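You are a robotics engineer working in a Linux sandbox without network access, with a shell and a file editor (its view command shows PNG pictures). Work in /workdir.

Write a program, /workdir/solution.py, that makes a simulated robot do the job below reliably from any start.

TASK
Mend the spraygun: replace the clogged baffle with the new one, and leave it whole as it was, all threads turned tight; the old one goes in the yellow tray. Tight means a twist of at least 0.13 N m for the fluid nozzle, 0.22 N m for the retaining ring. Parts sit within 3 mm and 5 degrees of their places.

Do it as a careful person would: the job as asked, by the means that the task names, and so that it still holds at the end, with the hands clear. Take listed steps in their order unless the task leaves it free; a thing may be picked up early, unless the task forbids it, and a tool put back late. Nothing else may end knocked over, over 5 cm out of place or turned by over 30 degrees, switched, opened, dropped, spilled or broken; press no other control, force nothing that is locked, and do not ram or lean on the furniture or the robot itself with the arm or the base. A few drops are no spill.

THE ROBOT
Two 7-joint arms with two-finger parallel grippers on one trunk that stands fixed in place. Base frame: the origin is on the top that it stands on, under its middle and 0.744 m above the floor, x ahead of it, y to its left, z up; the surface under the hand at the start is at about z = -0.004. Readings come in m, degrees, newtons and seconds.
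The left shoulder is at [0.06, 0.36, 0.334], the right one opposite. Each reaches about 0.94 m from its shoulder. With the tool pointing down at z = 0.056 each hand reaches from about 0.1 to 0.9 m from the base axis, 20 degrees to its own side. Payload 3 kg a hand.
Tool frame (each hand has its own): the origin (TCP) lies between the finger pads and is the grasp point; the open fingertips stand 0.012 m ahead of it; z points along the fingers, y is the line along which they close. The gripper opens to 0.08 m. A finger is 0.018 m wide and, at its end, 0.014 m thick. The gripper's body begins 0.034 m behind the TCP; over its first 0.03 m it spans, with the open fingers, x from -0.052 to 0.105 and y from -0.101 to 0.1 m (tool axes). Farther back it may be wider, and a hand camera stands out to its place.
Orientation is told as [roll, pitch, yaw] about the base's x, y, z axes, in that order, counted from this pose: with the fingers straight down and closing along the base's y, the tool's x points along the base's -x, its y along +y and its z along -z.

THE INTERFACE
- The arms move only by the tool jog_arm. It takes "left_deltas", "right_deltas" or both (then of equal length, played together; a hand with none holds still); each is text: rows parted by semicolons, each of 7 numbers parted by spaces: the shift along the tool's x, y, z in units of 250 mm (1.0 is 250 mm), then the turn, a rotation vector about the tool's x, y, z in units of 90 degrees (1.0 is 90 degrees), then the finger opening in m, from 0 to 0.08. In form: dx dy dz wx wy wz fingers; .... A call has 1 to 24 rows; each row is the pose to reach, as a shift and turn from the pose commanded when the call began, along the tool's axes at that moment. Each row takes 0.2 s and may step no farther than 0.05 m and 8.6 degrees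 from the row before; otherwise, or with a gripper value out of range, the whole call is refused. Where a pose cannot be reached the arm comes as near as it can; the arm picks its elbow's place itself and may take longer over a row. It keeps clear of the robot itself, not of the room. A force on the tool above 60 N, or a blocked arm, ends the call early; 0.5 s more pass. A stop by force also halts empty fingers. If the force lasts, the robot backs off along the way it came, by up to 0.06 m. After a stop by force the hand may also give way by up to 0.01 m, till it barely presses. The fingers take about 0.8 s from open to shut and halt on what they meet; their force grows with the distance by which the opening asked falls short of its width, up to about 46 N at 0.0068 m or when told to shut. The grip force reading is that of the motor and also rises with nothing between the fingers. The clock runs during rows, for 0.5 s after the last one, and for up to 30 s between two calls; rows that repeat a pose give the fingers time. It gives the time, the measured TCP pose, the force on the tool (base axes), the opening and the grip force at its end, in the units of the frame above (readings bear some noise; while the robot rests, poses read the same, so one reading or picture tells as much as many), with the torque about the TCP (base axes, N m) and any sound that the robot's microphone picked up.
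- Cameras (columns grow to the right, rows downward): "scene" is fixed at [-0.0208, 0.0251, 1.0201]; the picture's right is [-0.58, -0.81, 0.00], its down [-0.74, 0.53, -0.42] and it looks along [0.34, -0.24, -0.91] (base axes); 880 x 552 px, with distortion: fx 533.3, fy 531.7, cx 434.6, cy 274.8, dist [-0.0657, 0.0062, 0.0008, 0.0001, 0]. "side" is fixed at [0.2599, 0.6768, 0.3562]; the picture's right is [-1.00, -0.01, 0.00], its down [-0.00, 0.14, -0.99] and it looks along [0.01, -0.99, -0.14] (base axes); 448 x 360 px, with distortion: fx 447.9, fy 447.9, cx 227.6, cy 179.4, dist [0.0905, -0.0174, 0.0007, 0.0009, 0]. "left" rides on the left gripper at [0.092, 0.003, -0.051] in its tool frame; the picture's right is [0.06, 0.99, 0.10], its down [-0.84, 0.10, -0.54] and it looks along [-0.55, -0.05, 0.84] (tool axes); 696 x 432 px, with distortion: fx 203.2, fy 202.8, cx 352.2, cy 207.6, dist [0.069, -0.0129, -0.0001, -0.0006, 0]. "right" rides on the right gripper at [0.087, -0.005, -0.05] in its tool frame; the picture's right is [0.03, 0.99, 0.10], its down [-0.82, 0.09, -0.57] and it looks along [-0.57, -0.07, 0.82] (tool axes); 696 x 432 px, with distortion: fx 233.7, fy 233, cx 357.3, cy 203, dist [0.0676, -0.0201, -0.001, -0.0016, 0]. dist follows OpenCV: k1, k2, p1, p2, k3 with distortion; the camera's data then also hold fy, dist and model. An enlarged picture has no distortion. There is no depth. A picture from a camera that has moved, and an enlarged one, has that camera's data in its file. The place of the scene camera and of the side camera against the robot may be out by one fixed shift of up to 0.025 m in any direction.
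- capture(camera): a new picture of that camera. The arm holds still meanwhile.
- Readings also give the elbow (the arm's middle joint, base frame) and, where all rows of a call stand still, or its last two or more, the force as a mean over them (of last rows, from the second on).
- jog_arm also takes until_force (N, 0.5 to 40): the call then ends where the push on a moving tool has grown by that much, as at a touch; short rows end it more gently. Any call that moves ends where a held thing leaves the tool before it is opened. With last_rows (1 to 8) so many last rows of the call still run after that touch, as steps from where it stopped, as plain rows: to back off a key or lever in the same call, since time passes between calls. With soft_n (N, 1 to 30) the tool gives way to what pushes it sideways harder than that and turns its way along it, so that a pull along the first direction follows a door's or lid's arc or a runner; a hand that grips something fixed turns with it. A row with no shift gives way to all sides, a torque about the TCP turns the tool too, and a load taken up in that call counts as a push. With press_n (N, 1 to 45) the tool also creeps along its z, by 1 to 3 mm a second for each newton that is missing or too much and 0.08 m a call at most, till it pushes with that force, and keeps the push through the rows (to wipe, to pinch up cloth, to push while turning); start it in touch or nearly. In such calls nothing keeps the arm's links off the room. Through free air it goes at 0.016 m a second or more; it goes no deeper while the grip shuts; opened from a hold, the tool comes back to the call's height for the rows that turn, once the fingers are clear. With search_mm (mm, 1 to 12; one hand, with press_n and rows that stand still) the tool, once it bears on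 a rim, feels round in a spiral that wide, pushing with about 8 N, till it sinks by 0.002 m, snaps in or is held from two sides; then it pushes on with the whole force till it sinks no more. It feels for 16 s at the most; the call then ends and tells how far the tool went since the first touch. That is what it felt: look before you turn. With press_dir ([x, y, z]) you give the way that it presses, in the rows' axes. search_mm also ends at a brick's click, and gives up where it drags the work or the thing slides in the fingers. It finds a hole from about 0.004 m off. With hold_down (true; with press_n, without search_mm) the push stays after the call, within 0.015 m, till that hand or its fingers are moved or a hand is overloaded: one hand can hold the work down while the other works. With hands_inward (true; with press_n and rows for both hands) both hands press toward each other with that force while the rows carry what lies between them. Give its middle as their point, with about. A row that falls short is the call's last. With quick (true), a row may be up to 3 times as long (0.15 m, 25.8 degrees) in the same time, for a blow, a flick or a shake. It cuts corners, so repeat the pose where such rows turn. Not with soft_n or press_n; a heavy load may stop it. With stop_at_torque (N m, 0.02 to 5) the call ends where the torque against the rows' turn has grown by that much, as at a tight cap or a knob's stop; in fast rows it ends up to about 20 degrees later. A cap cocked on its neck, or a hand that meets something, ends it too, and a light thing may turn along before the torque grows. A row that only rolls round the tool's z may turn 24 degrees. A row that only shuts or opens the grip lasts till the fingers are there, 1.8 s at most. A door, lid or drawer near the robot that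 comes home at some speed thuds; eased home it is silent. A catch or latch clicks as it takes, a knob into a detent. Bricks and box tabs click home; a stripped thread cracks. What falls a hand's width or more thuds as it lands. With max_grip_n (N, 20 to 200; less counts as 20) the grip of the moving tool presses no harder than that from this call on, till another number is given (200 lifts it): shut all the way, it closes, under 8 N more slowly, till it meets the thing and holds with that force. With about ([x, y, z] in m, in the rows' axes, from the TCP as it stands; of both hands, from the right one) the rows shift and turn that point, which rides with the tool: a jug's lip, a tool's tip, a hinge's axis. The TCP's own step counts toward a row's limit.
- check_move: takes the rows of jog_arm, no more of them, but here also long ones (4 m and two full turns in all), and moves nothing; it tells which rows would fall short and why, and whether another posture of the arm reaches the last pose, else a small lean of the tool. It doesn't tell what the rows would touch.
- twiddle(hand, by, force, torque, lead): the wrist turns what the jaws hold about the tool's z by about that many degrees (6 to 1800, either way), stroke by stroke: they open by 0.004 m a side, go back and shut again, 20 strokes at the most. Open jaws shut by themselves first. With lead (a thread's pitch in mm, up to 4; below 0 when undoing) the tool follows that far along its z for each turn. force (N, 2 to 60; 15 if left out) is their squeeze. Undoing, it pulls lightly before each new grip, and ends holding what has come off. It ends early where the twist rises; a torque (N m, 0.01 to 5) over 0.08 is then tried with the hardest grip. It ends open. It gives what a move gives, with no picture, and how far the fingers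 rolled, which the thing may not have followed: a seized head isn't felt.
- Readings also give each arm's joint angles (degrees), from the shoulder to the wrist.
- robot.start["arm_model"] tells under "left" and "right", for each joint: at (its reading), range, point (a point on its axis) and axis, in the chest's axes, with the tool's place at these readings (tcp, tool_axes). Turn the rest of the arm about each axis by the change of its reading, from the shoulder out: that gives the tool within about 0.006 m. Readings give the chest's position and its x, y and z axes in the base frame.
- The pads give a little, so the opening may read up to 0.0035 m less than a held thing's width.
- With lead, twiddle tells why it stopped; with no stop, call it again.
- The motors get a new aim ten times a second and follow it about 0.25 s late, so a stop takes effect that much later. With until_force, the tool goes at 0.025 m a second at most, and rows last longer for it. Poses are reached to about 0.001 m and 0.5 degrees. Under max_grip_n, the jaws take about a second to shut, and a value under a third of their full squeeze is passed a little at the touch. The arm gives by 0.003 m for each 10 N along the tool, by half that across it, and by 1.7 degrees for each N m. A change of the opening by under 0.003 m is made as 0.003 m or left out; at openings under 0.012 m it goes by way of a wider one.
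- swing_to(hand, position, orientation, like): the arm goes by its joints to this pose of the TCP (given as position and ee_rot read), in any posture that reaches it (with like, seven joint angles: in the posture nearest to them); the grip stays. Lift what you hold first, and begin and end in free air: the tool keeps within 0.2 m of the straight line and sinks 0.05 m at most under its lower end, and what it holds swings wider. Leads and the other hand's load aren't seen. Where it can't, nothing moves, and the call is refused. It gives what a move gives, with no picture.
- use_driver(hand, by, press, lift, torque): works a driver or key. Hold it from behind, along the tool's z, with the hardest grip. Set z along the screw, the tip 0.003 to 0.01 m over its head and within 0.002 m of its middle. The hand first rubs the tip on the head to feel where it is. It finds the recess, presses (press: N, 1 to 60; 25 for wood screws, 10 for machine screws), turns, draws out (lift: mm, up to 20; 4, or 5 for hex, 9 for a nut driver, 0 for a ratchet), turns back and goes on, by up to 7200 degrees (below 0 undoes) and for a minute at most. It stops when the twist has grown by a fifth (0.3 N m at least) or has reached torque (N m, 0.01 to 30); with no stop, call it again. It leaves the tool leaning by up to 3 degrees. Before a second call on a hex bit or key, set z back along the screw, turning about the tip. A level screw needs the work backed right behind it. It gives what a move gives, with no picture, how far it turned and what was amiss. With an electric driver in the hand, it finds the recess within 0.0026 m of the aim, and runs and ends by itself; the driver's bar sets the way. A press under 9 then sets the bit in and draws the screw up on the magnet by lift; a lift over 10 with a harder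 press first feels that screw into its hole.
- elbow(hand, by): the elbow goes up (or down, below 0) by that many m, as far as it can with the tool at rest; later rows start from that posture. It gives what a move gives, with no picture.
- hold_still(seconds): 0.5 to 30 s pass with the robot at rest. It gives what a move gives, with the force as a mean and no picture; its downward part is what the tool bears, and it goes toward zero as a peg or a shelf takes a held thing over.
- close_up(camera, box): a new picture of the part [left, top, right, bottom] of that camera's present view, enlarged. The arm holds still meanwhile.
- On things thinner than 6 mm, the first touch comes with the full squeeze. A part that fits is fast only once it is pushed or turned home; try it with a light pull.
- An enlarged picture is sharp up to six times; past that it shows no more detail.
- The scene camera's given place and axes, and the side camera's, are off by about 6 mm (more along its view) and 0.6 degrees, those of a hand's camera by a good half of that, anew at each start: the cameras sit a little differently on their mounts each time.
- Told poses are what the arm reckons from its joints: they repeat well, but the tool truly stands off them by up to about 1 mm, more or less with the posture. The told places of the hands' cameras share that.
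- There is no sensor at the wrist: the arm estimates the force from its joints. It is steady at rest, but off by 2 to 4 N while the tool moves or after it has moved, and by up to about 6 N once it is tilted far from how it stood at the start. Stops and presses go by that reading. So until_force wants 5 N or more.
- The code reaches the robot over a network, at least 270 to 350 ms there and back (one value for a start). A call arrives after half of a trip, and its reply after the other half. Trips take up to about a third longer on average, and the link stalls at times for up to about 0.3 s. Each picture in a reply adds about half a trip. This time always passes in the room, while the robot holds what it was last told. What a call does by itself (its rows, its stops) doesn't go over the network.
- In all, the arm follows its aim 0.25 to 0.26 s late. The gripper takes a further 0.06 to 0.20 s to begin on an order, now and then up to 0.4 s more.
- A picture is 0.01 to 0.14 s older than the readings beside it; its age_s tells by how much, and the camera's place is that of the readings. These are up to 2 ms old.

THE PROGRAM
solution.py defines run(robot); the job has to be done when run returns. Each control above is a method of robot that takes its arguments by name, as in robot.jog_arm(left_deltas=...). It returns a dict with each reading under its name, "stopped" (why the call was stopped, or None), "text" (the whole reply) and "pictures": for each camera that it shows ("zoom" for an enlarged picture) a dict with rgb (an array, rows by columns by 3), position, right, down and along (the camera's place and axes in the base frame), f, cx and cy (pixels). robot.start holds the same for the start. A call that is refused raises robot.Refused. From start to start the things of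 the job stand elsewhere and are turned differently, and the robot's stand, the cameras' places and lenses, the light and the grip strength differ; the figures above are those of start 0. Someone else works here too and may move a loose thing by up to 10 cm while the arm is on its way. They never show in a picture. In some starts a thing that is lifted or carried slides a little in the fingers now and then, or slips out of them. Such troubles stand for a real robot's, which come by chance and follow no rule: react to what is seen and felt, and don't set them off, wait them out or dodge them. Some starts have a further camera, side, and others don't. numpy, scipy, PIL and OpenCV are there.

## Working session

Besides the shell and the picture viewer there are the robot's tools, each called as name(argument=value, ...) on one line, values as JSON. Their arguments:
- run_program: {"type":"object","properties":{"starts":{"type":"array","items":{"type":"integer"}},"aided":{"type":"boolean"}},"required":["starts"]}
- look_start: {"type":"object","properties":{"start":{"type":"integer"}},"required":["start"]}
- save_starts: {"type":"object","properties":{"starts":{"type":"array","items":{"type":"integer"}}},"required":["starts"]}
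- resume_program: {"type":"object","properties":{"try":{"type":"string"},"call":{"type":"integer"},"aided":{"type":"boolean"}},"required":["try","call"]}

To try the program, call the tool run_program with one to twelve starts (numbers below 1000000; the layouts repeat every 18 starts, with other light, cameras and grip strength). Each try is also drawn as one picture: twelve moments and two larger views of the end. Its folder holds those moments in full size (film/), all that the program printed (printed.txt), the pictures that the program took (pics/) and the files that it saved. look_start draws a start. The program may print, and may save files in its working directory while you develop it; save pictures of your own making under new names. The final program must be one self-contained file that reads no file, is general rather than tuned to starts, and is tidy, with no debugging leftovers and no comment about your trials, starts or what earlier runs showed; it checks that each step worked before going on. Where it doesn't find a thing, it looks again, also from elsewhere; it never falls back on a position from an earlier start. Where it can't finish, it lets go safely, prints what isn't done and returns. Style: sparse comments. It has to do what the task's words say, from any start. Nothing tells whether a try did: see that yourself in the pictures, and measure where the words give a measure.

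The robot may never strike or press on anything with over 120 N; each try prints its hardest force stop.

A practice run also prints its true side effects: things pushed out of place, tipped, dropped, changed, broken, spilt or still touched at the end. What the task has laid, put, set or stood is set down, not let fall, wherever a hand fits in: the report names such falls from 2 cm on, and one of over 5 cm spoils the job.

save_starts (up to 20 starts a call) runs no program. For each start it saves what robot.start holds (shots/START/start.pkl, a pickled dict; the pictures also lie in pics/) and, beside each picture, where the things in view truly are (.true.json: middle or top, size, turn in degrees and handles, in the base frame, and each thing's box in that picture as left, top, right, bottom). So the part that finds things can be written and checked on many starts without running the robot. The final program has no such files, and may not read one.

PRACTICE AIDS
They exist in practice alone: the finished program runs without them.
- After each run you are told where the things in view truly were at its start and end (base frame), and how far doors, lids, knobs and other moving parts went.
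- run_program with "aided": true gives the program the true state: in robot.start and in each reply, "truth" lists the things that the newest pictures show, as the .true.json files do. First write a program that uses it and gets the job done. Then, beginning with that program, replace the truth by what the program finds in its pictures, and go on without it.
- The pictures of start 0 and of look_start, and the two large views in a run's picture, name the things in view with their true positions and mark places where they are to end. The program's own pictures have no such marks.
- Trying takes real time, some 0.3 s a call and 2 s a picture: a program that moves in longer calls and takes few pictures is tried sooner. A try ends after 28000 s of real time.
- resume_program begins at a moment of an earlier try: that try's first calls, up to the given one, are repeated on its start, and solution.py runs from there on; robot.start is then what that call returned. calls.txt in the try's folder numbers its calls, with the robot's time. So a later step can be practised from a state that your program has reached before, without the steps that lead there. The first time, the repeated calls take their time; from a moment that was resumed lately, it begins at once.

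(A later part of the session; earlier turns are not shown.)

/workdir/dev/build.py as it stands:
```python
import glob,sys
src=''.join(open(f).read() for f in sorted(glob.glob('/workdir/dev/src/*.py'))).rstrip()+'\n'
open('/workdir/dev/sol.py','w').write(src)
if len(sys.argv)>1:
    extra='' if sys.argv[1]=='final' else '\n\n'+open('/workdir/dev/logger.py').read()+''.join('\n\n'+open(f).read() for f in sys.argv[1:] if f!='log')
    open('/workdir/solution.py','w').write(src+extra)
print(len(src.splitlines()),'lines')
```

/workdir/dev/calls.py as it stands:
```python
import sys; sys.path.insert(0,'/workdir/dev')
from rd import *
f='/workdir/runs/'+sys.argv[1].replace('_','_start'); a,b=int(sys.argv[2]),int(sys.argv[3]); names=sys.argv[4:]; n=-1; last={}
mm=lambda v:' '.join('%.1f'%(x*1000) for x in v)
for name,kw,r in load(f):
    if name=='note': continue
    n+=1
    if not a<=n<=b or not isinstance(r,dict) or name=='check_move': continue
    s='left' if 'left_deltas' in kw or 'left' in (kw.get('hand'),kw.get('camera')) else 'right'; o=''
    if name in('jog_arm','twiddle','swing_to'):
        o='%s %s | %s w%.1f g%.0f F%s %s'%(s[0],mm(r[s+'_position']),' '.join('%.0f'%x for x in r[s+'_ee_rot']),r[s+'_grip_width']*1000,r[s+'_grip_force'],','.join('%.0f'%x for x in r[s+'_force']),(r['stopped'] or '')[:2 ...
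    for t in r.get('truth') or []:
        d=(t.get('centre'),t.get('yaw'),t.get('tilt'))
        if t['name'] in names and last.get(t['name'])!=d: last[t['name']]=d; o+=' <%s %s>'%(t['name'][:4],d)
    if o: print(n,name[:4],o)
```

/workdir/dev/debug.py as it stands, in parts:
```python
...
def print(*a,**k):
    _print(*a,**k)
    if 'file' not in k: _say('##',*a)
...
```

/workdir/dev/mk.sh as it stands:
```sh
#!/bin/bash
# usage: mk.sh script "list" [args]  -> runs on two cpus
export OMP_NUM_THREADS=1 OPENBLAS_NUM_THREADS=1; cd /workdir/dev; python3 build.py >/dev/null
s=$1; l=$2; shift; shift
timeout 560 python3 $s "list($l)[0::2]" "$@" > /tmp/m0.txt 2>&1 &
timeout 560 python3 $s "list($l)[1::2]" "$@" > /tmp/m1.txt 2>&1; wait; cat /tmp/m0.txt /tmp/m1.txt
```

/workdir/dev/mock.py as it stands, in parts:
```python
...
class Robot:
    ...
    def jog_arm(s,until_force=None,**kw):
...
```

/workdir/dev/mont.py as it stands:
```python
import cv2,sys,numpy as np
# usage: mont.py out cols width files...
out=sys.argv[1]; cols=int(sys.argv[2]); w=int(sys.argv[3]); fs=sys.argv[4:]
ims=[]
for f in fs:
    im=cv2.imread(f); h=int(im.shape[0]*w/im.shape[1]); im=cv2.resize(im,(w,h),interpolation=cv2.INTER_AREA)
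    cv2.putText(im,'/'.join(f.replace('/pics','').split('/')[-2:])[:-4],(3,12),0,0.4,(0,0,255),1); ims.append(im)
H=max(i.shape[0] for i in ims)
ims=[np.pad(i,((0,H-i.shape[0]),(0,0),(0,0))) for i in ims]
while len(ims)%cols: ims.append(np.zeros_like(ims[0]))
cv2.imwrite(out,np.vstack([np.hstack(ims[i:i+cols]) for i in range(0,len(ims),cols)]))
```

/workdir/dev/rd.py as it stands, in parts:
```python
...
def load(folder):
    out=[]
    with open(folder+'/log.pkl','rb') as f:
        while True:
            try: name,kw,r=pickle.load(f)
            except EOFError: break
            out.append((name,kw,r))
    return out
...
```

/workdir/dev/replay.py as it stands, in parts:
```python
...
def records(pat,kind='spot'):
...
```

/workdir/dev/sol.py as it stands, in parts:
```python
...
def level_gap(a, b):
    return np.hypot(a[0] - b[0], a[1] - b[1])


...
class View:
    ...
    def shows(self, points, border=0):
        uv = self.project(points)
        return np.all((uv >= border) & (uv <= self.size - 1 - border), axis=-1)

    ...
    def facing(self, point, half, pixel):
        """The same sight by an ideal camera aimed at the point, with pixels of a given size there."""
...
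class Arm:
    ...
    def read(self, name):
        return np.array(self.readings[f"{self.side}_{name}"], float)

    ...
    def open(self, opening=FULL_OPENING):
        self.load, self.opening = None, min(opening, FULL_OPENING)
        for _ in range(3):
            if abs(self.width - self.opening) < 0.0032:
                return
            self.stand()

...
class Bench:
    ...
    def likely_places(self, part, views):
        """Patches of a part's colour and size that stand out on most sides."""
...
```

```bash
cd /workdir; grep -n -A22 "def pick" runs/030_start0/solution.py | cut -c1-150; ls -d runs/02[5-9]*|tr '\n' ' '; for d in runs/02[6-9]_* runs/03[01]_*; do echo -n "${d#runs/} "; grep "twiddle.*-1.25" $d/debug.txt | head -3 | sed -E "s/.*\(([0-9]+)\.0, '(.{0,12}).*\) \[.* ([0-9.]+) *\] w (.*)/\1 \2 z\3 w\4;/" | tr '\n' ' '; grep -m1 "reach_for retain" $d/debug.txt | sed -E 's/.*\[ *[-0-9.]+ +[-0-9.]+ +([0-9.]+) .*\] \[.*/z0 \1/'; echo; done | grep . | cut -c1-150
```

```text
1887:    def pick(self, part, places):
1888-        threaded = part.thread and OnGun(self.eyes, part).holds(part.body)
1889-        arm, way = self.close_in(part, places, (0,) if threaded else TILTS)
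1890-        hold = hold_at(part.body, arm.point, arm.axes)
1891-        if threaded:
1892-            for _ in range(3):
1893-                stopped = arm.twiddle(by=-1800, force=60, lead=-part.thread.pitch)[1]
1894-                if stopped:
1895-                    break
1896-            if "come off" not in stopped:
1897-                raise Trouble(f"the {part.name} did not come off its thread")
1898-        elif abs(arm.shut(part.grip) - part.width * self.bench.scale * MM) > 0.004:
1899-            raise Trouble(f"the fingers did not close on the {part.name}")
1900-        arm.load, part.hold, part.body = part, hold, None
1901-        start = arm.pose
1902-        arm.move(shifted(start, way[1][:3] - way[2][:3]), shifted(start, way[0][:3] - way[2][:3]), stride=0.006)
1903-
1904-    def lower(self, arm, place, pose):
1905-        """Lowers the load till it bears on something; tells whether that is as deep as it should go."""
1906-        entry = shifted(pose, UP * (place.depth + 0.004))
1907-        if not arm.ease_to(entry, 0.005):
1908-            return False
1909-        arm.settle(entry)
runs/025_start39 runs/026_start0 runs/026_start1 runs/026_start10 runs/026_start11 runs/026_start12 runs/026_start2 runs/026_start4 runs/026_start5 runs/026_start6 runs/026_start7 runs/026_start8 runs/026_start9 runs/027_start0 runs/027_start13 runs/027_start8 runs/028_start0 runs/029_start0 026_start0 731 ' z153.1 w59.5; 540 it has come  z160.1 w38.4; z0 151.
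026_start1 790 ' z172.1 w64.3; 360 it has come  z178.2 w42.2; z0 168.4
026_start10 
026_start11 891 ' z164.2 w65.1; 400 it has come  z170.7 w43.2; z0 160.
026_start12 901 ' z163.3 w62.6; 200 it has come  z169. w40.7; z0 159.3
026_start2 861 ' z150. w58.6; 350 it has come  z156.1 w38.7; z0 147.2
026_start4 861 ' z157.3 w63.2; 540 it has come  z163.8 w41.3; z0 153.2
026_start5 
026_start6 871 ' z164. w64.6; 390 it has come  z170.6 w42.6; z0 159.8
026_start7 900 ' z167.7 w65.3; 540 it has come  z176.2 w42.1; z0 164.9
026_start8 731 ' z162.3 w63.4; 540 it has come  z169.6 w41.4; z0 159.2
026_start9 900 ' z150.8 w58.5; 180 it has come  z156.4 w38.6; z0 146.2
027_start0 
027_start13 
027_start8 
028_start0 
029_start0 
030_start0 731 ' z153.4 w59.5; 540 it has come  z159.9 w38.4; z0 150.6
030_start1 910 ' z173. w64.1; 180 it has come  z179.2 w42.0; z0 168.6
030_start10 234 ' z152.4 w60.9; 299 ' z153.2 w60.0; 360 ' z155.3 w59.7; z0 149.9
030_start11 890 ' z165.4 w65.3; 400 it has come  z171.1 w42.9; z0 160.8
030_start13 681 ' z170.5 w65.4; 551 it has come  z176.1 w43.4; z0 168.4
030_start15 911 ' z167. w63.7; 180 it has come  z172.6 w41.8; 731 ' z170.2 w63.8; z0 162.8
030_start2 861 ' z151.1 w58.6; 350 it has come  z156.8 w38.7; z0 148.
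030_start5 871 ' z153.8 w58.0; 180 it has come  z159.1 w38.0; z0 151.
030_start6 871 ' z163.9 w64.6; 360 it has come  z170. w42.6; z0 160.1
030_start7 900 ' z168.1 w64.9; 360 it has come  z173.3 w41.9; z0 164.6
030_start8 860 ' z161.5 w64.5; 360 it has come  z167.3 w42.5; z0 158.9
030_start9 900 ' z151.3 w58.5; 180 it has come  z156.5 w38.6; z0 146.3
031_start0 691 ' z153.5 w58.6; 720 it has come  z160.7 w38.7; z0 150.9
031_start1 910 ' z174.6 w64.1; 180 it has come  z179.8 w41.8; z0 168.6
031_start10 335 ' z151.6 w60.9; 352 ' z152.2 w60.9; 371 ' z153.9 w59.7; z0 150.4
031_start12 860 ' z162.5 w61.6; 190 it has come  z167.6 w40.7; z0 159.3
031_start14 681 ' z167.8 w67.0; 566 it turns too z169.5 w66.7; 14 it turns too z169.3 w66.2; z0 165.7
031_start16 681 ' z159.4 w61.4; 540 it has come  z166. w40.6; 95 it turns too z161.8 w60.5; z0 156.2
031_start17 861 ' z154.8 w61.1; 364 it turns too z156.4 w61.6; 33 it turns too z155.9 w60.1; z0 152.
031_start2 861 ' z151.5 w58.6; 360 it has come  z157.4 w38.7; z0 147.1
031_start3 870 ' z156.6 w60.0; 180 it has come  z162.3 w39.2; z0 153.6
031_start4 861 ' z156.9 w63.2; 540 it has come  z163.2 w41.3; z0 153.3
031_start6 871 ' z164.3 w64.6; 390 it has come  z170.6 w42.6; z0 159.8
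031_start8 860 ' z161.8 w64.5; 360 it has come  z167.9 w42.5; z0 158.8grep: runs/027_start0/debug.txt: No such file or directory
grep: runs/027_start0/debug.txt: No such file or directory
grep: runs/027_start13/debug.txt: No such file or directory
grep: runs/027_start13/debug.txt: No such file or directory
grep: runs/027_start8/debug.txt: No such file or directory
grep: runs/027_start8/debug.txt: No such file or directory
grep: runs/028_start0/debug.txt: No such file or directory
grep: runs/028_start0/debug.txt: No such file or directory
grep: runs/029_start0/debug.txt: No such file or directory
grep: runs/029_start0/debug.txt: No such file or directory
```

```bash
cd /workdir; cp solution.py /tmp/sol031.py; sed -n 80,86p runs/031_start14/calls.txt | cut -c1-120; cat > solution.py <<'E'
import numpy as np
def run(robot):
    s='right'
    def show(tag,r): print(tag,np.round(np.array(r[s+'_position'])*1000,1),np.round(r[s+'_ee_rot'],0),'w',r[s+'_grip_width'],'F',r[s+'_force'],'M',r[s+'_moment'][2],(r['stopped'] or '')[:40],r.get('sound',''))
    def jog(tag,rows,**k):
        r=robot.jog_arm(**{s+'_deltas':'; '.join('0 0 %f 0 0 %f %f'%(-z/250,a/90,w) for z,a,w in rows)},**k); show(tag,r); return r
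    jog('shut',[(0,0,0)]*2,max_grip_n=60)
    r=jog('pull',[(z,0,0) for z in range(1,11)],until_force=9)
    if r['stopped']:
        jog('back',[(0,-a,0) for a in range(5,45,5)],stop_at_torque=0.8)
        r=jog('pull',[(z,0,0) for z in range(1,11)],until_force=7)
    if r['stopped']:
        jog('fwd',[(0,a,0) for a in range(5,65,5)],stop_at_torque=0.8)
        jog('back',[(0,-a,0) for a in range(5,105,5)],stop_at_torque=0.8)
        r=jog('pull',[(z,0,0) for z in range(1,11)],until_force=7)
E
awk '/fluid nozzle slipped/,0' runs/031_start6/debug.txt | head -22 | cut -c1-170
```

```text
80 149.7 s jog_arm
81 154.1 s jog_arm
82 217.6 s twiddle
83 297.6 s twiddle
84 311.6 s twiddle
85 312.9 s jog_arm
86 314.0 s jog_arm
[323] ## the fluid nozzle slipped out of the fingers; trying again
[326] sight_on_gun nozzle sup 0.56 o [161.2 -30.8 147.8] d [ 0.3 -0.1  2.3] lean 0.3 yaw 129.8 s 1.111 rng 0.15 n 10 t 0.3
[329] reach_for fluid nozzle left 0 0.0 [ 161.3  -30.9  172.9 -120.     0. ] [ 49.6 -18.6  26.6 151.9  11.4  45.7 -52.6]
[330] sight_on_gun nozzle sup 0.56 o [161.1 -30.7 148.2] d [ 0.1 -0.1  2.7] lean 0.3 yaw 130.0 s 1.111 rng 0.15 n 10 t 0.3
[335] twiddle left {'by': -1800, 'force': 60, 'lead': -1.0} (901.0, '') [160.7 -31.3 175.2] w 29.1
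[336] twiddle left {'by': -1800, 'force': 60, 'lead': -1.0} (721.0, '') [160.7 -31.2 176.8] w 28.8
[337] twiddle left {'by': -1800, 'force': 60, 'lead': -1.0} (721.0, '') [160.7 -31.3 179. ] w 28.8
[338] twiddle left {'by': -1800, 'force': 60, 'lead': -1.0} (721.0, '') [161.  -31.3 180.1] w 28.8
[338] ## the fluid nozzle did not come off its thread; trying again
[343] sight_on_gun nozzle sup 0.56 o [161.1 -30.7 147.5] d [ 0.1 -0.1  2. ] lean 0.3 yaw 129.4 s 1.111 rng 0.15 n 10 t 0.3
[347] reach_for fluid nozzle left 0 0.0 [ 161.2  -30.8  172.6 -120.     0. ] [ 55.3 -18.   20.9 152.2   8.8  44.9 -50.7]
[348] sight_on_gun nozzle sup 0.57 o [160.9 -30.7 148.2] d [-0.  -0.   2.7] lean 0.3 yaw 129.8 s 1.111 rng 0.15 n 10 t 0.3
[352] twiddle left {'by': -1800, 'force': 60, 'lead': -1.0} (181.0, 'it has come off its thread and is still held') [160.8 -31.3 177.9] w 18.2
[354] look_in_hand nozzle sup 0.61 o [-1.6 -0.  26.6] d [-1.5 -0.   1.7] lean 0.2 yaw 60.0 s 1.111 rng 0.11 n 21 t 0.3
[354] look_in_hand => o [-0.2  0.1 25.7] lean 0.3
[357] carry OnGun 73242 [ 160.9  -30.5  174.2 -120.     0.3]
[358] look_in_hand nozzle sup 0.56 o [-1.3 -0.3 26.3] d [-1.  -0.4  0.7] lean -0.1 yaw 59.5 s 1.111 rng 0.11 n 21 t 0.3
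[358] look_in_hand => o [-0.3 -0.2 25.5] lean 0.3
[362] feel left TOUCH [0.  0.1 5.3] [ 0.8 -0.5  1.5]
[362] lower OnGun True off [ 0.   0.1 -0.5] [ 161.2  -30.7  174.  -120.     0.3]
[365] sight_on_gun nozzle sup 0.55 o [161.1 -30.8 148.4] d [ 0.2 -0.1  2.9] lean 0.3 yaw 130.0 s 1.111 rng 0.15 n 10 t 0.3
[365] ## stopped: the fluid nozzle could not be brought to its place
```

resume_program(try="031_start14", call=83, aided=true)

```text
start 14: the program ran to its end; ended at 316 s after 7 calls; force stops 0; side effects: gun ring is still touched; picture: runs/032_start14/film.png
truly, at the start (base frame, m): baffle middle [0.148, -0.007, -0.001], turned 147.0 degrees; air cap middle [0.256, 0.022, 0.177], turned -89.0 degrees; retaining ring middle [0.256, 0.022, 0.154], turned -89.0 degrees; yellow tray top [0.241, -0.318, -0.003], turned -81.0 degrees; leaflet middle [0.529, -0.019, 0.126], turned -103.0 degrees
truly, at the end (base frame, m): baffle middle [0.148, -0.007, -0.001], turned 147.0 degrees; air cap middle [0.256, 0.022, 0.177], turned -88.0 degrees; retaining ring middle [0.256, 0.022, 0.168], turned 93.0 degrees; yellow tray top [0.241, -0.318, -0.003], turned -81.0 degrees; leaflet middle [0.529, -0.019, 0.126], turned -103.0 degrees; yellow tray middle [0.241, -0.318, 0.005], turned -81.0 degrees
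shut [256.2  22.2 169.5] [ 1.  0. 90.] w 0.0437 F [0.0, 1.6, -2.7] M -0.19  
pull [256.2  22.2 169.5] [ 1.  0. 90.] w 0.0437 F [0.2, 1.9, -2.8] M -0.2 stopped in row 4 (right hand): the force 
back [256.3  22.  169.5] [ 1.  0. 95.] w 0.0439 F [0.9, -1.2, -1.4] M -0.11 stopped in row 3 (right hand): the torqu 
pull [256.3  22.  169.5] [ 1.  0. 95.] w 0.0439 F [0.6, -0.4, -1.4] M -0.07 stopped in row 3 (right hand): the force 
fwd [256.1  22.1 169.2] [ 0.  0. 35.] w 0.0439 F [1.2, 1.2, -0.6] M -0.01  
back [256.2  21.8 169.6] [  0.  -0. 135.] w 0.0439 F [1.5, 0.8, -1.9] M -0.08  
pull [256.   21.8 179.1] [  0.  -0. 135.] w 0.0439 F [-0.2, -0.7, -3.5] M -0.18
```

```bash
cd /workdir; awk '/done: take the air cap/,0' runs/031_start6/debug.txt | grep -v look_in_hand | head -24 | cut -c1-170; grep "take_stock\|block" runs/031_start6/debug.txt | cut -c1-200; grep -B8 "rows must" runs/031_start14/debug.txt | grep -v twiddle| head -3 | cut -c1-150; python3 dev/calls.py 031_14 480 486
```

```text
[122] ## done: take the air cap off
[125] sight_loose baffle sup 0.41 o [217.  -30.7  -8. ] d [-0.5 -0.4  0.3] lean 0.4 yaw 23.2 s 1.111 rng 0.15 n 27 t 0.5
[128] reach_for new baffle left 116 0.004 [ 222.5  -30.1    8.8 -175.   -28.5] [  -8.5   38.3   59.   140.4  -14.9   37.3 -112.2] t 3.9
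[129] sight_loose baffle sup 0.24 o [216.7 -30.5  -7.9] d [-0.4  0.2  0.3] lean 0.6 yaw 10.1 s 1.111 rng 0.15 n 27 t 0.4
[129] ## the new baffle has been moved; trying again
[131] sight_loose baffle sup 0.26 o [216.8 -30.5  -7.9] d [-0.3  0.1  0.4] lean 0.5 yaw 10.2 s 1.111 rng 0.15 n 27 t 0.4
[135] sight_loose baffle sup 0.14 o [   1.5 -121.    -8.2] d [ 1.5 -1.   0. ] lean 0.4 yaw 16.5 s 1.111 rng 0.37 n 27 t 0.5
[136] sight_loose baffle sup 0.05 o [ 72.1 -75.    5.5] d [-9.9 -3.  13.7] lean 90.2 yaw 179.1 s 1.111 rng 1.28 n 27 t 0.4
[137] sight_loose baffle sup 0.03 o [ -51.2 -151.8   -8.2] d [-3.2  4.2 -0. ] lean 0.1 yaw -3.0 s 1.111 rng 1.36 n 27 t 0.4
[146] find_tray True (array([154. , 224. ,   3.8]), 128) t 1.3
[147] sight_loose baffle sup 0.10 o [  -5.2 -103.1    5.5] d [20.8 32.9 13.7] lean 90.1 yaw -7.9 s 1.111 rng 0.76 n 27 t 0.5
[148] sight_loose baffle sup 0.68 o [218.8 -30.5  -8.2] d [-1.2 -0.5  0. ] lean 0.5 yaw 5.1 s 1.111 rng 0.71 n 27 t 0.5
[153] sight_loose baffle sup 0.02 o [170.5 -60.1   5.5] d [-48.3 -29.6  13.7] lean 89.9 yaw 50.3 s 1.111 rng 0.20 n 27 t 0.4
[160] find_tray True (array([156. , 218. ,   3.8]), 128) t 1.1
[161] sight_loose baffle sup 0.74 o [ 213.9 -104.6   -8.2] d [-0.1 -0.6 -0. ] lean 0.6 yaw 2.8 s 1.111 rng 0.59 n 27 t 0.4
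[166] sight_loose baffle sup 0.78 o [ 213.2 -106.7   -8.3] d [-0.7 -2.  -0. ] lean 1.0 yaw 2.9 s 1.111 rng 0.20 n 27 t 0.4
[169] sight_on_gun nozzle sup 0.57 o [161.1 -30.7 145.5] d [ 0.1 -0.  -0. ] lean 0.1 yaw 129.8 s 1.111 rng 0.15 n 10 t 0.3
[173] reach_for fluid nozzle left 0 0.0 [ 161.1  -30.7  170.6 -120.     0. ] [ 58.4 -17.4  17.6 152.3   7.5  44.6 -50. ]
[174] sight_on_gun nozzle sup 0.55 o [161.  -30.7 145.8] d [ 0.  -0.   0.3] lean 0.1 yaw 129.9 s 1.111 rng 0.15 n 10 t 0.3
[178] twiddle left {'by': -1800, 'force': 60, 'lead': -1.0} (870.0, 'it has come off its thread and is still held') [160.8 -30.3 178.2] w 18.2
[182] carry OnGun 300 [ 161.   -30.8  173.8 -120.    -0.3]
[187] feel left TOUCH [-0.1 -0.4  4.6] [1.4 1.8 1.3]
[187] lower OnGun True off [-0.1 -0.4 -1.2] [ 160.9  -30.7  173.9 -120.    -0.5]
[190] sight_on_gun nozzle sup 0.57 o [161.  -30.7 147.9] d [ 0.1 -0.   2.4] lean 0.2 yaw 129.8 s 1.111 rng 0.15 n 10 t 0.3
[61] sight_loose block sup 0.78 o [ 179.7 -223.3    7.3] d [-4.3  6.7 -0. ] lean 0.3 yaw 129.7 s 1.111 rng 0.61 n 12 t 0.3
[61] take_stock table -8.2 gun 129.9 [ 6.5 13.1  0.   0.   0.   0. ] easel [(array([422.8, 462.1,  96.2]), -50)] t 35.8
[466] ## done: take the air cap off
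[469] sight_on_gun nozzle sup 0.66 o [256.2  22.  151. ] d [-0.  -0.2 -0. ] lean 0.4 yaw 90.3 s 1.140 rng 0.20 n 10 t 0.3
[473] reach_for fluid nozzle right 0 0.0 [256.3  22.1 176.5 105.    0. ] [ 35.3 -14.2  27.8 147.4   9.4  45.5 -49.2]
480 twid r 255.9 21.3 183.8 | 0 0 -115 w18.1 g62 F-1,2,-2 it has come off its th
481 jog_ r 256.0 21.6 248.8 | 0 0 -115 w18.4 g39 F-0,1,-3 
```

```bash
cd /workdir; python3 dev/calls.py 031_17 264 450 "fluid nozzle" | grep "<flui" | cut -c1-170 | head -20; python3 dev/mont.py pics/m.jpg 4 400 runs/031_start6/fit/012[59]* runs/031_start6/fit/0131* runs/031_start6/fit/0148*; awk '/done: put the clog/,0' runs/031_start8/debug.txt | head -8 | cut -c1-170
```

```text
[170] ## done: put the clogged baffle in the tray
[174] sight_loose baffle sup 0.68 o [ 288.2 -394.1   -7.4] d [-0.1  0.   0.1] lean 0.2 yaw -3.8 s 1.103 rng 0.15 n 27 t 0.4
[178] reach_for new baffle left 34 0.0 [ 288.2 -393.1    9.  -270.    20. ] [  42.7   60.5   36.4   83.   -43.3   30.3 -176.3] t 2.2
[179] sight_loose baffle sup 0.79 o [ 288.4 -393.3   -7.7] d [ 0.2  0.9 -0.1] lean 0.8 yaw 25.9 s 1.103 rng 0.16 n 27 t 0.4
[183] shut left w 0.0 30.2 [ 288.2 -392.7    8.4]
[183] ## the fingers did not close on the new baffle; trying again
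[186] sight_loose baffle sup 0.02 o [ 307.8 -376.2    6. ] d [19.4 17.2 13.6] lean 90.0 yaw 107.0 s 1.103 rng 0.16 n 27 t 0.4
[190] sight_loose baffle sup 0.79 o [ 268.5 -461.4   -7.6] d [0.5 0.6 0. ] lean 1.1 yaw 26.7 s 1.103 rng 0.55 n 27 t 0.4
```

View /workdir/pics/m.jpg

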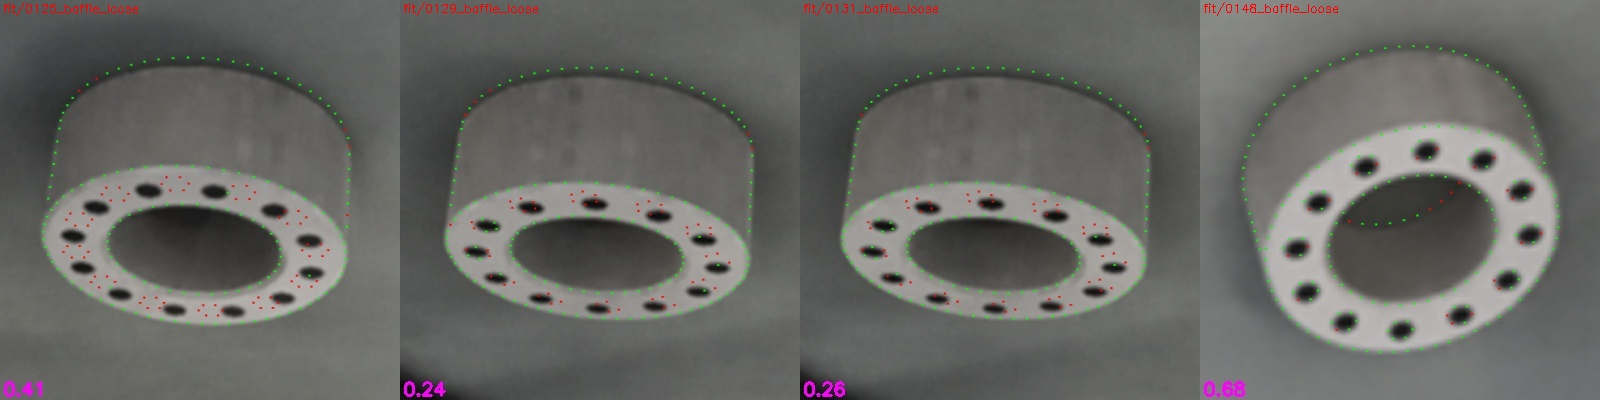

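```bash
cd /workdir; python3 - <<'E'
import sys; sys.path.insert(0,'/workdir/dev')
from rd import *
n=-1;last=None
for name,kw,r in load('/workdir/runs/031_start17'):
    if name=='note': continue
    n+=1
    if n>=262 and isinstance(r,dict):
        t=[(x['name'],x.get('centre'),x.get('yaw')) for x in r.get('truth') or [] if 'nozzle' in x['name']]
        if t!=last: print(n,name,t); last=t
        if name=='twiddle' or n in(298,313): print(n,name,r['stopped'],[l for l in r['text'].split('\n') if not l.startswith(('right_','chest','truth','left_e','left_j'))][:12])
E
grep -c . runs/031_start17/debug.txt; grep "lower\|shut\|reach_for" runs/031_start17/debug.txt | tail -13 | cut -c1-120; ls runs/031_start17
```

```text
262 jog_arm []
265 twiddle None ['time_s: 843.5', 'left_position: [0.2457, -0.0119, 0.1622]', 'left_force: [-0.8, -1.0, 3.1]', 'left_mean force: [-0.64, -1.09, 3.01]', 'left_moment: [0.26, -0.13, -0.04]', 'left_grip_width: 0.0281', 'left_grip_force: 0.0', 'fingers rolled: 900.0', 'strokes: 6']
266 twiddle None ['time_s: 868.3', 'left_position: [0.2453, -0.0124, 0.1609]', 'left_force: [-1.5, -0.8, -1.9]', 'left_mean force: [-1.42, -0.85, -1.81]', 'left_moment: [0.17, -0.19, -0.04]', 'left_grip_width: 0.0281', 'left_grip_force: 0.1', 'fingers rolled: 180.0', 'strokes: 3']
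267 twiddle the twist at the wrist rose to the torque asked for ['time_s: 892.1', 'left_position: [0.2459, -0.0115, 0.1605]', 'left_force: [-0.4, -0.2, 1.2]', 'left_mean force: [-0.38, -0.18, 1.13]', 'left_moment: [0.11, -0.09, -0.05]', 'left_grip_width: 0.0278', 'left_grip_force: 0.1', 'fingers rolled: 89.0', 'strokes: 3', 'stopped: the twist at the wrist rose to the torque asked for']
268 twiddle the twist at the wrist rose to the torque asked for ['time_s: 903.9', 'left_position: [0.2458, -0.0116, 0.1605]', 'left_force: [-0.4, -1.5, 1.6]', 'left_mean force: [-0.37, -1.37, 1.5]', 'left_moment: [0.17, -0.03, 0.02]', 'left_grip_width: 0.0268', 'left_grip_force: 0.2', 'fingers rolled: 0.0', 'strokes: 2', 'stopped: the twist at the wrist rose to the torque asked for']
298 jog_arm None ['time_s: 972.7', 'left_position: [0.246, -0.0104, 0.1836]', 'left_force: [-1.1, -3.8, 6.8]', 'left_mean force: [0.4, 0.41, 7.96]', 'left_moment: [0.24, -0.04, 0.14]', 'left_grip_width: 0.0213', 'left_grip_force: 33.1', "left joints allow a turn about the tool's z of: [70.0, -250.0]", 'the left tool went since the first touch: [-0.0005, 0.0011, 0.0004]']
313 jog_arm stopped in row 8 (left hand): it sank and bears again, or is held from two sides; the commanded pose is now the measured one ['time_s: 999.2', 'left_position: [0.2461, -0.0108, 0.1838]', 'left_force: [2.2, -0.8, 1.5]', 'left_mean force: [-1.65, 0.94, 6.81]', 'left_moment: [0.02, 0.11, 0.2]', 'left_grip_width: 0.0213', 'left_grip_force: 33.7', "left joints allow a turn about the tool's z of: [70.0, -250.0]", 'the left tool went since the first touch: [-0.0005, 0.0013, 0.0001]', 'stopped in row 8 (left hand): it sank and bears again, or is held from two sides; the commanded pose is now the measured one']
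235
[240] reach_for fluid nozzle left 4 0.0 [345.8 155.   23.9 -90.    0. ] [104.6   2.8 -66.4 164.4   9.7  14.6 -61. ]
[246] shut left w 16.9 34.4 [346.2 155.2  24.5]
[255] lower OnGun True off [ 0.2 -0.2  0.9] [ 245.4  -11.9  166.1 -105.    -0.2]
[260] reach_for fluid nozzle left 0 0.0 [ 245.4  -12.1  165.5 -105.     0. ] [103.8 -18.5 -41.4 150.6 -17.4  44.5 -28.4]
[277] reach_for air cap left 45 0.0 [ 300.1   15.    12.7 -180.   -26. ] [  78.1   21.9  -29.8  135.    39.1   51.9 -163
[283] shut left w 25.0 33.9 [299.2  16.   12.9]
[298] lower OnGun False off [-0.5  1.5 17.6] [ 246.5  -11.9  166.  -173.4  -26.5]
[313] lower OnGun False off [-0.4  1.1 17.8] [ 246.5  -11.9  166.  -173.4  -26.5]
[340] lower OnGun False off [-1.6  0.8 17.4] [ 246.5  -11.9  166.  -173.4  -26.5]
[374] lower OnGun False off [-0.3  0.3 30.3] [ 256.5  -12.9  160.3 -182.1  -36.8]
[394] lower OnGun False off [-9.8  1.2 24.8] [ 256.5  -12.9  160.3 -182.1  -36.8]
[428] lower OnTable False off [ 0.4  0.4 17.4] [ 381.5  -21.5   20.9 -150.   -17.8]
[440] lower OnTable False off [-0.3 -0.1 18.6] [ 369.1   52.1   17.9 -120.   -30.3]
calls.txt
debug.txt
film
film.png
fit
log.pkl
pics
printed.txt
solution.py
```

```bash
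cd /workdir; for r in 0 12; do grep -n "INJECT\|reach_for fluid\|lower\|fetch\|not found" runs/031_start$r/debug.txt | tail -n +3 | cut -c1-130 | head -14; grep "sight_loose nozzle" runs/031_start$r/debug.txt | awk '$5>0.2' | tail -5 | cut -c1-150; done
```

```text
53:[146] reach_for fluid nozzle left 0 0.0 [ 299.3   25.5  161.1 -105.     0. ] [ 39.9 -14.5  14.8 151.5   5.5  42.7 -54.8]
58:[155] INJECTED DROP [392.6 177.6 233.2]
77:[194] lower InTray True off [ 0.4 -0.3 -1.3] [ 173.2 -160.4   17.2 -120.    -0.1]
90:[220] lower OnGun True off [-0.  -0.6 -1.1] [298.7  27.1 151.3 -90.  -26.9]
94:[230] reach_for fluid nozzle left 132 0.004 [359.1 168.   13.8 -28.5  35. ] [ 83.   32.6 -49.7 132.   27.5  67.1 -18.5] t 5.1
103:[245] lower OnItsSide True off [ 0.1 -0.1 -0.4] [414.3 303.1  14.5 -60.   39.7]
105:[252] reach_for fluid nozzle left 141 0.0 [410.7 312.2  13.5 120.2  48. ] [ 56.   22.5 -64.3 162.7 105.8  64.7  16.2] t 1.7
110:[261] INJECTED DROP [394.  348.8 229.4]
117:[280] reach_for fluid nozzle left 138 0.0 [301.7 505.9  13.5 145.5  48. ] [  64.   -11.1 -125.3  167.4   75.5   40.    10.6] t
122:[289] INJECTED DROP [308.3 546.8 365.6]
160:[372] ## the fluid nozzle was not found; trying again
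198:[457] ## the fluid nozzle was not found; trying again
234:[535] ## the fluid nozzle was not found; trying again
271:[618] ## the fluid nozzle was not found; trying again
[849] sight_loose nozzle sup 0.25 o [537.9 389.4  -1.3] d [28.5  1.4 -8.1] lean 53.0 yaw -154.5 s 1.009 rng 1.20 n 72 t 0.6
[850] sight_loose nozzle sup 0.27 o [273.3 -77.5  22.3] d [15.8 12.5 10.4] lean 133.4 yaw 109.3 s 1.009 rng 0.62 n 72 t 0.9
[851] sight_loose nozzle sup 0.30 o [306.6 -83.   12. ] d [49.2 15.   0.1] lean 95.3 yaw 100.5 s 1.009 rng 0.54 n 72 t 0.9
[852] sight_loose nozzle sup 0.29 o [ 271.9 -118.6   11.9] d [ 14.5 -18.6   0. ] lean 95.1 yaw -86.0 s 1.009 rng 1.06 n 72 t 0.7
[860] sight_loose nozzle sup 0.26 o [ 287.1 -118.1    3.9] d [ 30.5 -14.   -8. ] lean 53.3 yaw 92.1 s 1.009 rng 0.16 n 72 t 0.8
50:[139] reach_for fluid nozzle right 35 0.0 [135.6 -25.1 170.4 120.    0. ] [ 83.8 -28.5  -7.2 162.6  -4.6  45.9 -39.4]
55:[148] INJECTED DROP [158.   -1.7 195. ]
85:[208] lower InTray True off [ 0.2 -0.9 -0.7] [  33.  -167.7   18.6   30.    31.1]
98:[231] lower OnGun True off [-0.6 -0.9 -2. ] [ 135.6  -25.8  158.6 -120.     9.8]
118:[275] reach_for fluid nozzle left 72 0 [ 246.8  -48.7   12.5 -121.3  -12.5] [ 102.    17.3  -32.9  146.1   60.4   21.7 -107.5]
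126:[291] INJECTED DROP [ 326.4 -139.2   27. ]
129:[298] reach_for fluid nozzle left 26 0.0 [ 334.6 -120.8   16.1 -157.1   20. ] [117.5  40.  -49.2 125.8  19.1  29.9 -99.1]
134:[307] INJECTED DROP [229.2 -72.1 157.6]
173:[387] ## the fluid nozzle was not found; trying again
211:[469] ## the fluid nozzle was not found; trying again
248:[544] ## the fluid nozzle was not found; trying again
286:[624] ## the fluid nozzle was not found; trying again
324:[702] ## the fluid nozzle was not found; trying again
363:[790] ## the fluid nozzle was not found; trying again
[926] sight_loose nozzle sup 0.25 o [261.1 -79.8   4.2] d [30.6 14.2 -8.7] lean 52.6 yaw -139.2 s 1.069 rng 0.65 n 72 t 0.9
[932] sight_loose nozzle sup 0.38 o [  88.1 -138.5   22.5] d [21.5 35.5 11. ] lean 133.2 yaw 76.6 s 1.069 rng 0.69 n 72 t 0.7
[934] sight_loose nozzle sup 0.38 o [ 79.3 101.8  -1.1] d [14.7 -4.2 -8.6] lean 52.9 yaw -74.0 s 1.069 rng 0.65 n 72 t 0.9
[938] sight_loose nozzle sup 0.68 o [218.2  62.1  -1.1] d [19.6 44.1 -8.6] lean 52.9 yaw -87.6 s 1.069 rng 0.60 n 72 t 0.8
[943] sight_loose nozzle sup 0.28 o [234.5  42.4  -1.1] d [31.3 -7.4 -8.6] lean 53.0 yaw 151.4 s 1.069 rng 0.15 n 72 t 0.7
```

```bash
cd /workdir; printf 'def run(robot):\n    robot.hold_still(seconds=1)\n' > solution.py; sed -n 1,40p dev/rd.py | cut -c1-200; cat dev/replay.py | cut -c1-220
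```

```text
import pickle,glob,cv2,numpy as np,sys
sys.path.insert(0,'/workdir/dev')
def load(folder):
    out=[]
    with open(folder+'/log.pkl','rb') as f:
        while True:
            try: name,kw,r=pickle.load(f)
            except EOFError: break
            out.append((name,kw,r))
    return out
def dec(r):
    r=dict(r); r['pictures']={c:{**p,'rgb':cv2.imdecode(p['rgb'],1) if p['rgb'].ndim<3 else p['rgb']} for c,p in r.get('pictures',{}).items()}
    return r
def folders(pat): return sorted(glob.glob('/workdir/runs/'+pat),key=lambda s:int(s.split('start')[-1]))
COL=folders('019_*')+folders('020_*')+folders('021_*')
def tagged(log):
    """(tag, kw, readings, reply) for each picture call"""
    rd={}; tag=None; tk={}; out=[]
    for name,kw,r in log:
        if name=='note': tag,tk=r,kw; continue
        if isinstance(r,dict):
            rd.update({k:v for k,v in r.items() if k.startswith(('left_','right_'))})
            if name in('capture','close_up'): out.append((tag,tk,dict(rd),kw,r))
    return out
def truth(log):
    T={}
    for name,kw,r in log:
        if isinstance(r,dict):
            for t in r.get('truth',[]) or []: T.setdefault(t['name'],t)
    return T
class FakeRobot:
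    class Refused(Exception): pass
    def __init__(s,log): s.start=dec(log[0][2])
def draw(edges,body=None,screens=(),k=2,text=None,pts=None):
    im=np.clip(edges.view.rgb,0,255).astype(np.uint8)[...,::-1]
    im=cv2.resize(im,None,fx=k,fy=k,interpolation=cv2.INTER_CUBIC)
    if body is not None:
        uv,n=edges.of_body(body,screens)
        if len(uv):
            s=edges.across(uv,n,np.linspace(-1,1,5)).max(1)
"""Replays a logged run with its own solution.py and dumps the inputs of the vision calls to data/RUN.pkl"""
import sys,types,copy,io; sys.path.insert(0,'/workdir/dev')
from rd import *
SH=['NECK_SHAPE','BAFFLE_SHAPE','NOZZLE_SHAPE','CAP_SHAPE','RING_SHAPE','BLOCK_SHAPE']
class Done(BaseException): pass
class Replay:
    class Refused(Exception): pass
    def __init__(s,folder): s.f=open(folder+'/log.pkl','rb'); s.start=dec(pickle.load(s.f)[2]); s.n=0; s.truth={}
    def __getattr__(s,name):
        def call(**kw):
            while True:
                try: n,k,r=pickle.load(s.f)
                except EOFError: raise Done
                if n!='note': break
            s.n+=1
            if n!=name: print('diverged at',s.n,n,name); raise Done
            if isinstance(r,str): raise s.Refused(r)
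            s.truth.update({t['name']:t for t in r.get('truth') or []})
            return dec(r)
        return call
def dump(folder):
    m=types.ModuleType('sol'); sys.modules['sol']=m
    exec(open(folder+'/solution.py').read().split('import pickle as _pickle')[0],m.__dict__); m.print=lambda *a:None
    R=Replay(folder); out=open('/workdir/data/'+folder.split('/')[-1]+'.pkl','wb'); ids={id(getattr(m,k)):k for k in SH}
    class P(pickle.Pickler):
        def persistent_id(s,o):
            if isinstance(o,np.ndarray) and o.dtype==np.uint8 and o.ndim==3: return cv2.imencode('.png',o)[1].tobytes()
            return ids.get(id(o))
    J=m.Job(R); ids[id(J.bench.head.shape)]='head'; m.Job=lambda r:J
    spot=m.spot
    def sp(*a):
        r=spot(*a); fr=sys._getframe(1); part=fr.f_locals.get('part')
        P(out).dump(dict(kind='spot',n=R.n,who=fr.f_code.co_name,part=part and part.name,args=a,support=r.support,body=r.body,prior=part and (part.body or part.hold),truth=dict(R.truth))); return r
    m.spot=sp
    sv=m.Eyes.survey
    def survey(s,*a):
        v=sv(s,*a)
        if s.bench.ring.body or s.bench.cap.body: P(out).dump(dict(kind='survey',n=R.n,views=v,bench=s.bench,truth=dict(R.truth)))
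        return v
    m.Eyes.survey=survey
    try: m.run(R)
    except Done: pass
def records(pat,kind='spot'):
    import sol; head=sol.Bench().head.shape
    class U(pickle.Unpickler):
        def persistent_load(s,k): return cv2.imdecode(np.frombuffer(k,np.uint8),1) if isinstance(k,bytes) else head if k=='head' else getattr(sol,k)
    for p in sorted(glob.glob('/workdir/data/'+pat+'.pkl')):
        f=open(p,'rb')
        while True:
            try: r=U(f).load()
            except EOFError: break
            if r['kind']==kind: yield dict(r,run=p.split('/')[-1][:-4].replace('start',''))
if __name__=='__main__':
    for n in eval(sys.argv[1]): dump('/workdir/runs/%s_start%d'%(sys.argv[2],n))
```

resume_program(try="031_start17", call=271, aided=true)

```text
start 17: the program ran to its end; ended at 910 s after 1 calls; force stops 0; side effects: gun baffle old was dropped, not set down; gun air cap was dropped, not set down; picture: runs/033_start17/film.png
truly, at the start (base frame, m): baffle middle [0.174, -0.092, -0.001], turned 37.0 degrees; air cap middle [0.245, -0.012, 0.161], turned -87.0 degrees; retaining ring middle [0.245, -0.012, 0.14], turned -87.0 degrees; yellow tray top [0.305, -0.28, -0.003], turned -103.0 degrees; leaflet middle [0.544, -0.104, 0.118], turned -99.0 degrees; yellow tray middle [0.305, -0.28, 0.005], turned -103.0 degrees
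truly, at the end (base frame, m):
```

resume_program(try="031_start17", call=341, aided=true)

```text
start 17: the program ran to its end; ended at 1066 s after 1 calls; force stops 0; side effects: gun air cap is still touched; gun baffle old was dropped, not set down; picture: runs/034_start17/film.png
truly, at the start (base frame, m): baffle middle [0.174, -0.092, -0.001], turned 37.0 degrees; air cap middle [0.245, -0.012, 0.161], turned -87.0 degrees; retaining ring middle [0.245, -0.012, 0.14], turned -87.0 degrees; yellow tray top [0.305, -0.28, -0.003], turned -103.0 degrees; leaflet middle [0.544, -0.104, 0.118], turned -99.0 degrees; yellow tray middle [0.305, -0.28, 0.005], turned -103.0 degrees
truly, at the end (base frame, m):
```

```bash
cd /workdir; python3 dev/calls.py 031_17 289 450 | awk '{split($11,f,/[F,]/); if (f[2]^2+f[3]^2+f[4]^2>64 || NF>11) print}' | cut -c1-100 | head -40; (timeout 550 dev/mk.sh replay.py "[0,12]" 031); ls -la data | tail -3
```

```text
289 jog_ l 253.2 -10.8 229.3 | -0 -27 -173 w21.6 g34 F2,0,1 
290 jog_ l 247.1 -12.3 215.6 | -0 -26 -173 w21.6 g34 F2,-1,1 
291 jog_ l 246.7 -12.1 191.1 | -0 -26 -173 w21.6 g34 F-0,-0,2 
292 jog_ l 246.5 -12.4 183.0 | -0 -26 -173 w21.6 g34 F-1,-2,2 stopped in row 7 (left
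293 jog_ l 246.3 -11.9 185.5 | 0 -26 -173 w21.6 g33 F2,-1,2 
294 jog_ l 246.6 -11.9 183.1 | 0 -26 -173 w21.6 g34 F2,-1,2 stopped in row 3 (left
295 jog_ l 246.7 -12.0 185.0 | -0 -27 -174 w21.6 g34 F2,0,2 
296 jog_ l 246.7 -12.2 183.1 | -0 -27 -174 w21.6 g33 F1,1,2 stopped in row 4 (left
297 jog_ l 246.3 -10.9 185.1 | 0 -26 -173 w21.6 g34 F1,0,-0 
298 jog_ l 246.0 -10.4 183.6 | 2 -27 -173 w21.3 g33 F-1,-4,7 
299 jog_ l 251.8 -9.9 226.3 | -0 -26 -173 w21.3 g34 F0,-0,-1 
302 jog_ l 252.8 -10.8 229.4 | 0 -26 -174 w21.3 g33 F-1,-1,-1 
304 jog_ l 253.0 -11.6 229.0 | 0 -26 -174 w21.3 g34 F-1,-0,-1 
305 jog_ l 246.7 -12.0 215.8 | 0 -26 -174 w21.3 g34 F2,1,1 
306 jog_ l 246.4 -11.7 190.9 | 0 -26 -174 w21.3 g33 F0,1,3 
307 jog_ l 246.5 -11.8 183.4 | 0 -27 -174 w21.3 g33 F0,1,2 stopped in row 7 (left
308 jog_ l 246.4 -11.7 184.8 | 0 -26 -174 w21.3 g33 F-2,-0,0 
309 jog_ l 246.5 -11.6 183.3 | 0 -27 -174 w21.3 g34 F-1,-1,2 stopped in row 4 (left
310 jog_ l 246.5 -12.4 184.8 | -1 -26 -173 w21.3 g33 F-3,-1,-0 
311 jog_ l 246.5 -12.0 183.5 | 0 -26 -173 w21.3 g33 F-1,-0,2 stopped in row 4 (left
312 jog_ l 247.4 -11.8 185.2 | 0 -26 -174 w21.3 g34 F-3,-0,0 
313 jog_ l 246.1 -10.8 183.8 | 1 -27 -174 w21.3 g34 F2,-1,2 stopped in row 8 (left
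314 jog_ l 252.4 -10.7 228.5 | 0 -27 -173 w21.3 g34 F-0,1,-1 
317 jog_ l 373.5 60.3 72.8 | 0 -26 -120 w21.3 g33 F2,0,-1 
320 jog_ l 373.5 60.4 72.9 | -0 -27 -120 w21.3 g34 F2,2,-0 
321 jog_ l 362.4 41.9 31.4 | -0 -27 -120 w21.3 g33 F2,-2,2 stopped in row 11 (lef
322 jog_ l 363.2 43.0 33.3 | -0 -27 -120 w21.3 g34 F1,-0,-1 
323 jog_ l 362.0 42.0 31.4 | 0 -27 -120 w21.3 g33 F2,2,1 stopped in row 2 (left
324 jog_ l 362.6 43.4 33.9 | 0 -27 -120 w21.3 g33 F1,1,-2 
325 jog_ l 373.1 60.7 72.1 | -0 -27 -120 w21.3 g33 F1,-0,0 
328 jog_ l 252.8 -11.3 229.4 | 0 -27 -173 w21.3 g33 F-0,-0,1 
330 jog_ l 253.0 -11.3 229.4 | 0 -27 -173 w21.3 g34 F-0,-0,1 
331 jog_ l 246.8 -11.8 215.8 | 0 -26 -174 w21.3 g33 F3,0,2 
332 jog_ l 246.3 -11.8 190.4 | 0 -26 -174 w21.3 g33 F-1,-1,1 
333 jog_ l 246.5 -11.9 190.7 | 0 -26 -174 w21.3 g33 F-1,-0,1 
334 jog_ l 246.6 -12.1 183.4 | 0 -26 -174 w21.3 g33 F1,0,2 stopped in row 7 (left
335 jog_ l 246.6 -12.0 185.1 | 0 -26 -173 w21.3 g33 F-0,0,1 
336 jog_ l 246.5 -11.9 183.2 | 0 -26 -173 w21.3 g34 F-1,-0,2 stopped in row 4 (left
337 jog_ l 246.3 -11.9 185.7 | -0 -27 -173 w21.3 g33 F-0,1,1 
338 jog_ l 246.8 -12.1 183.4 | -0 -27 -173 w21.3 g33 F2,-1,2 stopped in row 4 (left
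diverged at 156 jog_arm close_up
diverged at 149 jog_arm close_up
-rw-r--r-- 1 agent agent  24749556 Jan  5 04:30 030_start9.pkl
-rw-r--r-- 1 agent agent  19148274 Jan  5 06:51 031_start0.pkl
-rw-r--r-- 1 agent agent  14177412 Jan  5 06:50 031_start12.pkl
```

```bash
cd /workdir; python3 - <<'E'
s=open('dev/replay.py').read()
s=s.replace("""            if isinstance(r,str): raise""","""            if n=='jog_arm':
                at=s.f.tell()
                try: n2,k2,r2=pickle.load(s.f)
                except EOFError: k2={}
                if any(isinstance(v,str) and v=='0 0 0 0 0 0 0' for v in k2.values()): s.n+=1; r=dict(r2,stopped='the held thing left the tool')
                else: s.f.seek(at)
            if s.n>int(sys.argv[3]) if len(sys.argv)>3 else 0: raise Done
            if isinstance(r,str): raise""")
open('dev/replay.py','w').write(s)
E
dev/mk.sh replay.py "[0,12]" 031 390
cat > /tmp/t3.py <<'E'
import sys; sys.path.insert(0,'/workdir/dev')
from replay import *; from sol import *
ims=[]
for run,n0,p in (('031_start0',289,np.array([.368,.499,.006])),('031_start12',307,np.array([.232,-.098,.013]))):
    for r in records(run,'survey'):
        if r['n']<n0: continue
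        B=r['bench']; pl=B.likely_places(B.nozzle,r['views'])
        print(run,r['n'],[(k,i,round(h,2)) for k,(h,q,i) in enumerate(pl) if level_gap(q,p)<.025],[round(h,2) for h,_,_ in pl[:8:3]])
        for v in r['views']:
            ims.append(cv2.resize(v.facing(p,.05,.0005).rgb.astype(np.uint8)[...,::-1],(200,200))*np.uint8(v.shows(p)))
while len(ims)%6: ims.append(ims[0]*0)
cv2.imwrite('/workdir/pics/m.jpg',np.vstack([np.hstack(ims[i:i+6]) for i in range(0,len(ims),6)]))
E
python3 /tmp/t3.py | sed 's/np.float64//g'
```

```text
031_start0 300 [(0, 1, (0.59)), (1, 0, (0.58))] [(0.59), (0.24), (0.18)]
031_start0 312 [(0, 0, (0.58)), (1, 1, (0.57))] [(0.58), (0.41), (0.35)]
031_start0 332 [(0, 1, (0.77)), (1, 0, (0.59)), (2, 2, (0.58))] [(0.77), (0.53), (0.46)]
031_start0 356 [(0, 1, (0.73)), (1, 0, (0.59)), (2, 2, (0.47))] [(0.73), (0.38), (0.3)]
031_start0 383 [(0, 1, (0.59)), (1, 0, (0.58))] [(0.59), (0.24), (0.17)]
031_start12 314 [(1, 1, (0.57)), (2, 0, (0.55)), (11, 1, (0.35))] [(0.66), (0.51), (0.41)]
031_start12 326 [(0, 1, (0.98)), (1, 2, (0.8)), (2, 0, (0.8)), (5, 2, (0.58))] [(0.98), (0.59), (0.57)]
031_start12 349 [(0, 0, (1.19)), (1, 1, (0.99)), (2, 2, (0.99)), (3, 2, (0.8)), (4, 1, (0.79))] [(1.19), (0.8), (0.7)]
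031_start12 372 [(0, 1, (0.99)), (1, 2, (0.79)), (2, 0, (0.79)), (4, 2, (0.59))] [(0.99), (0.67), (0.58)]
```

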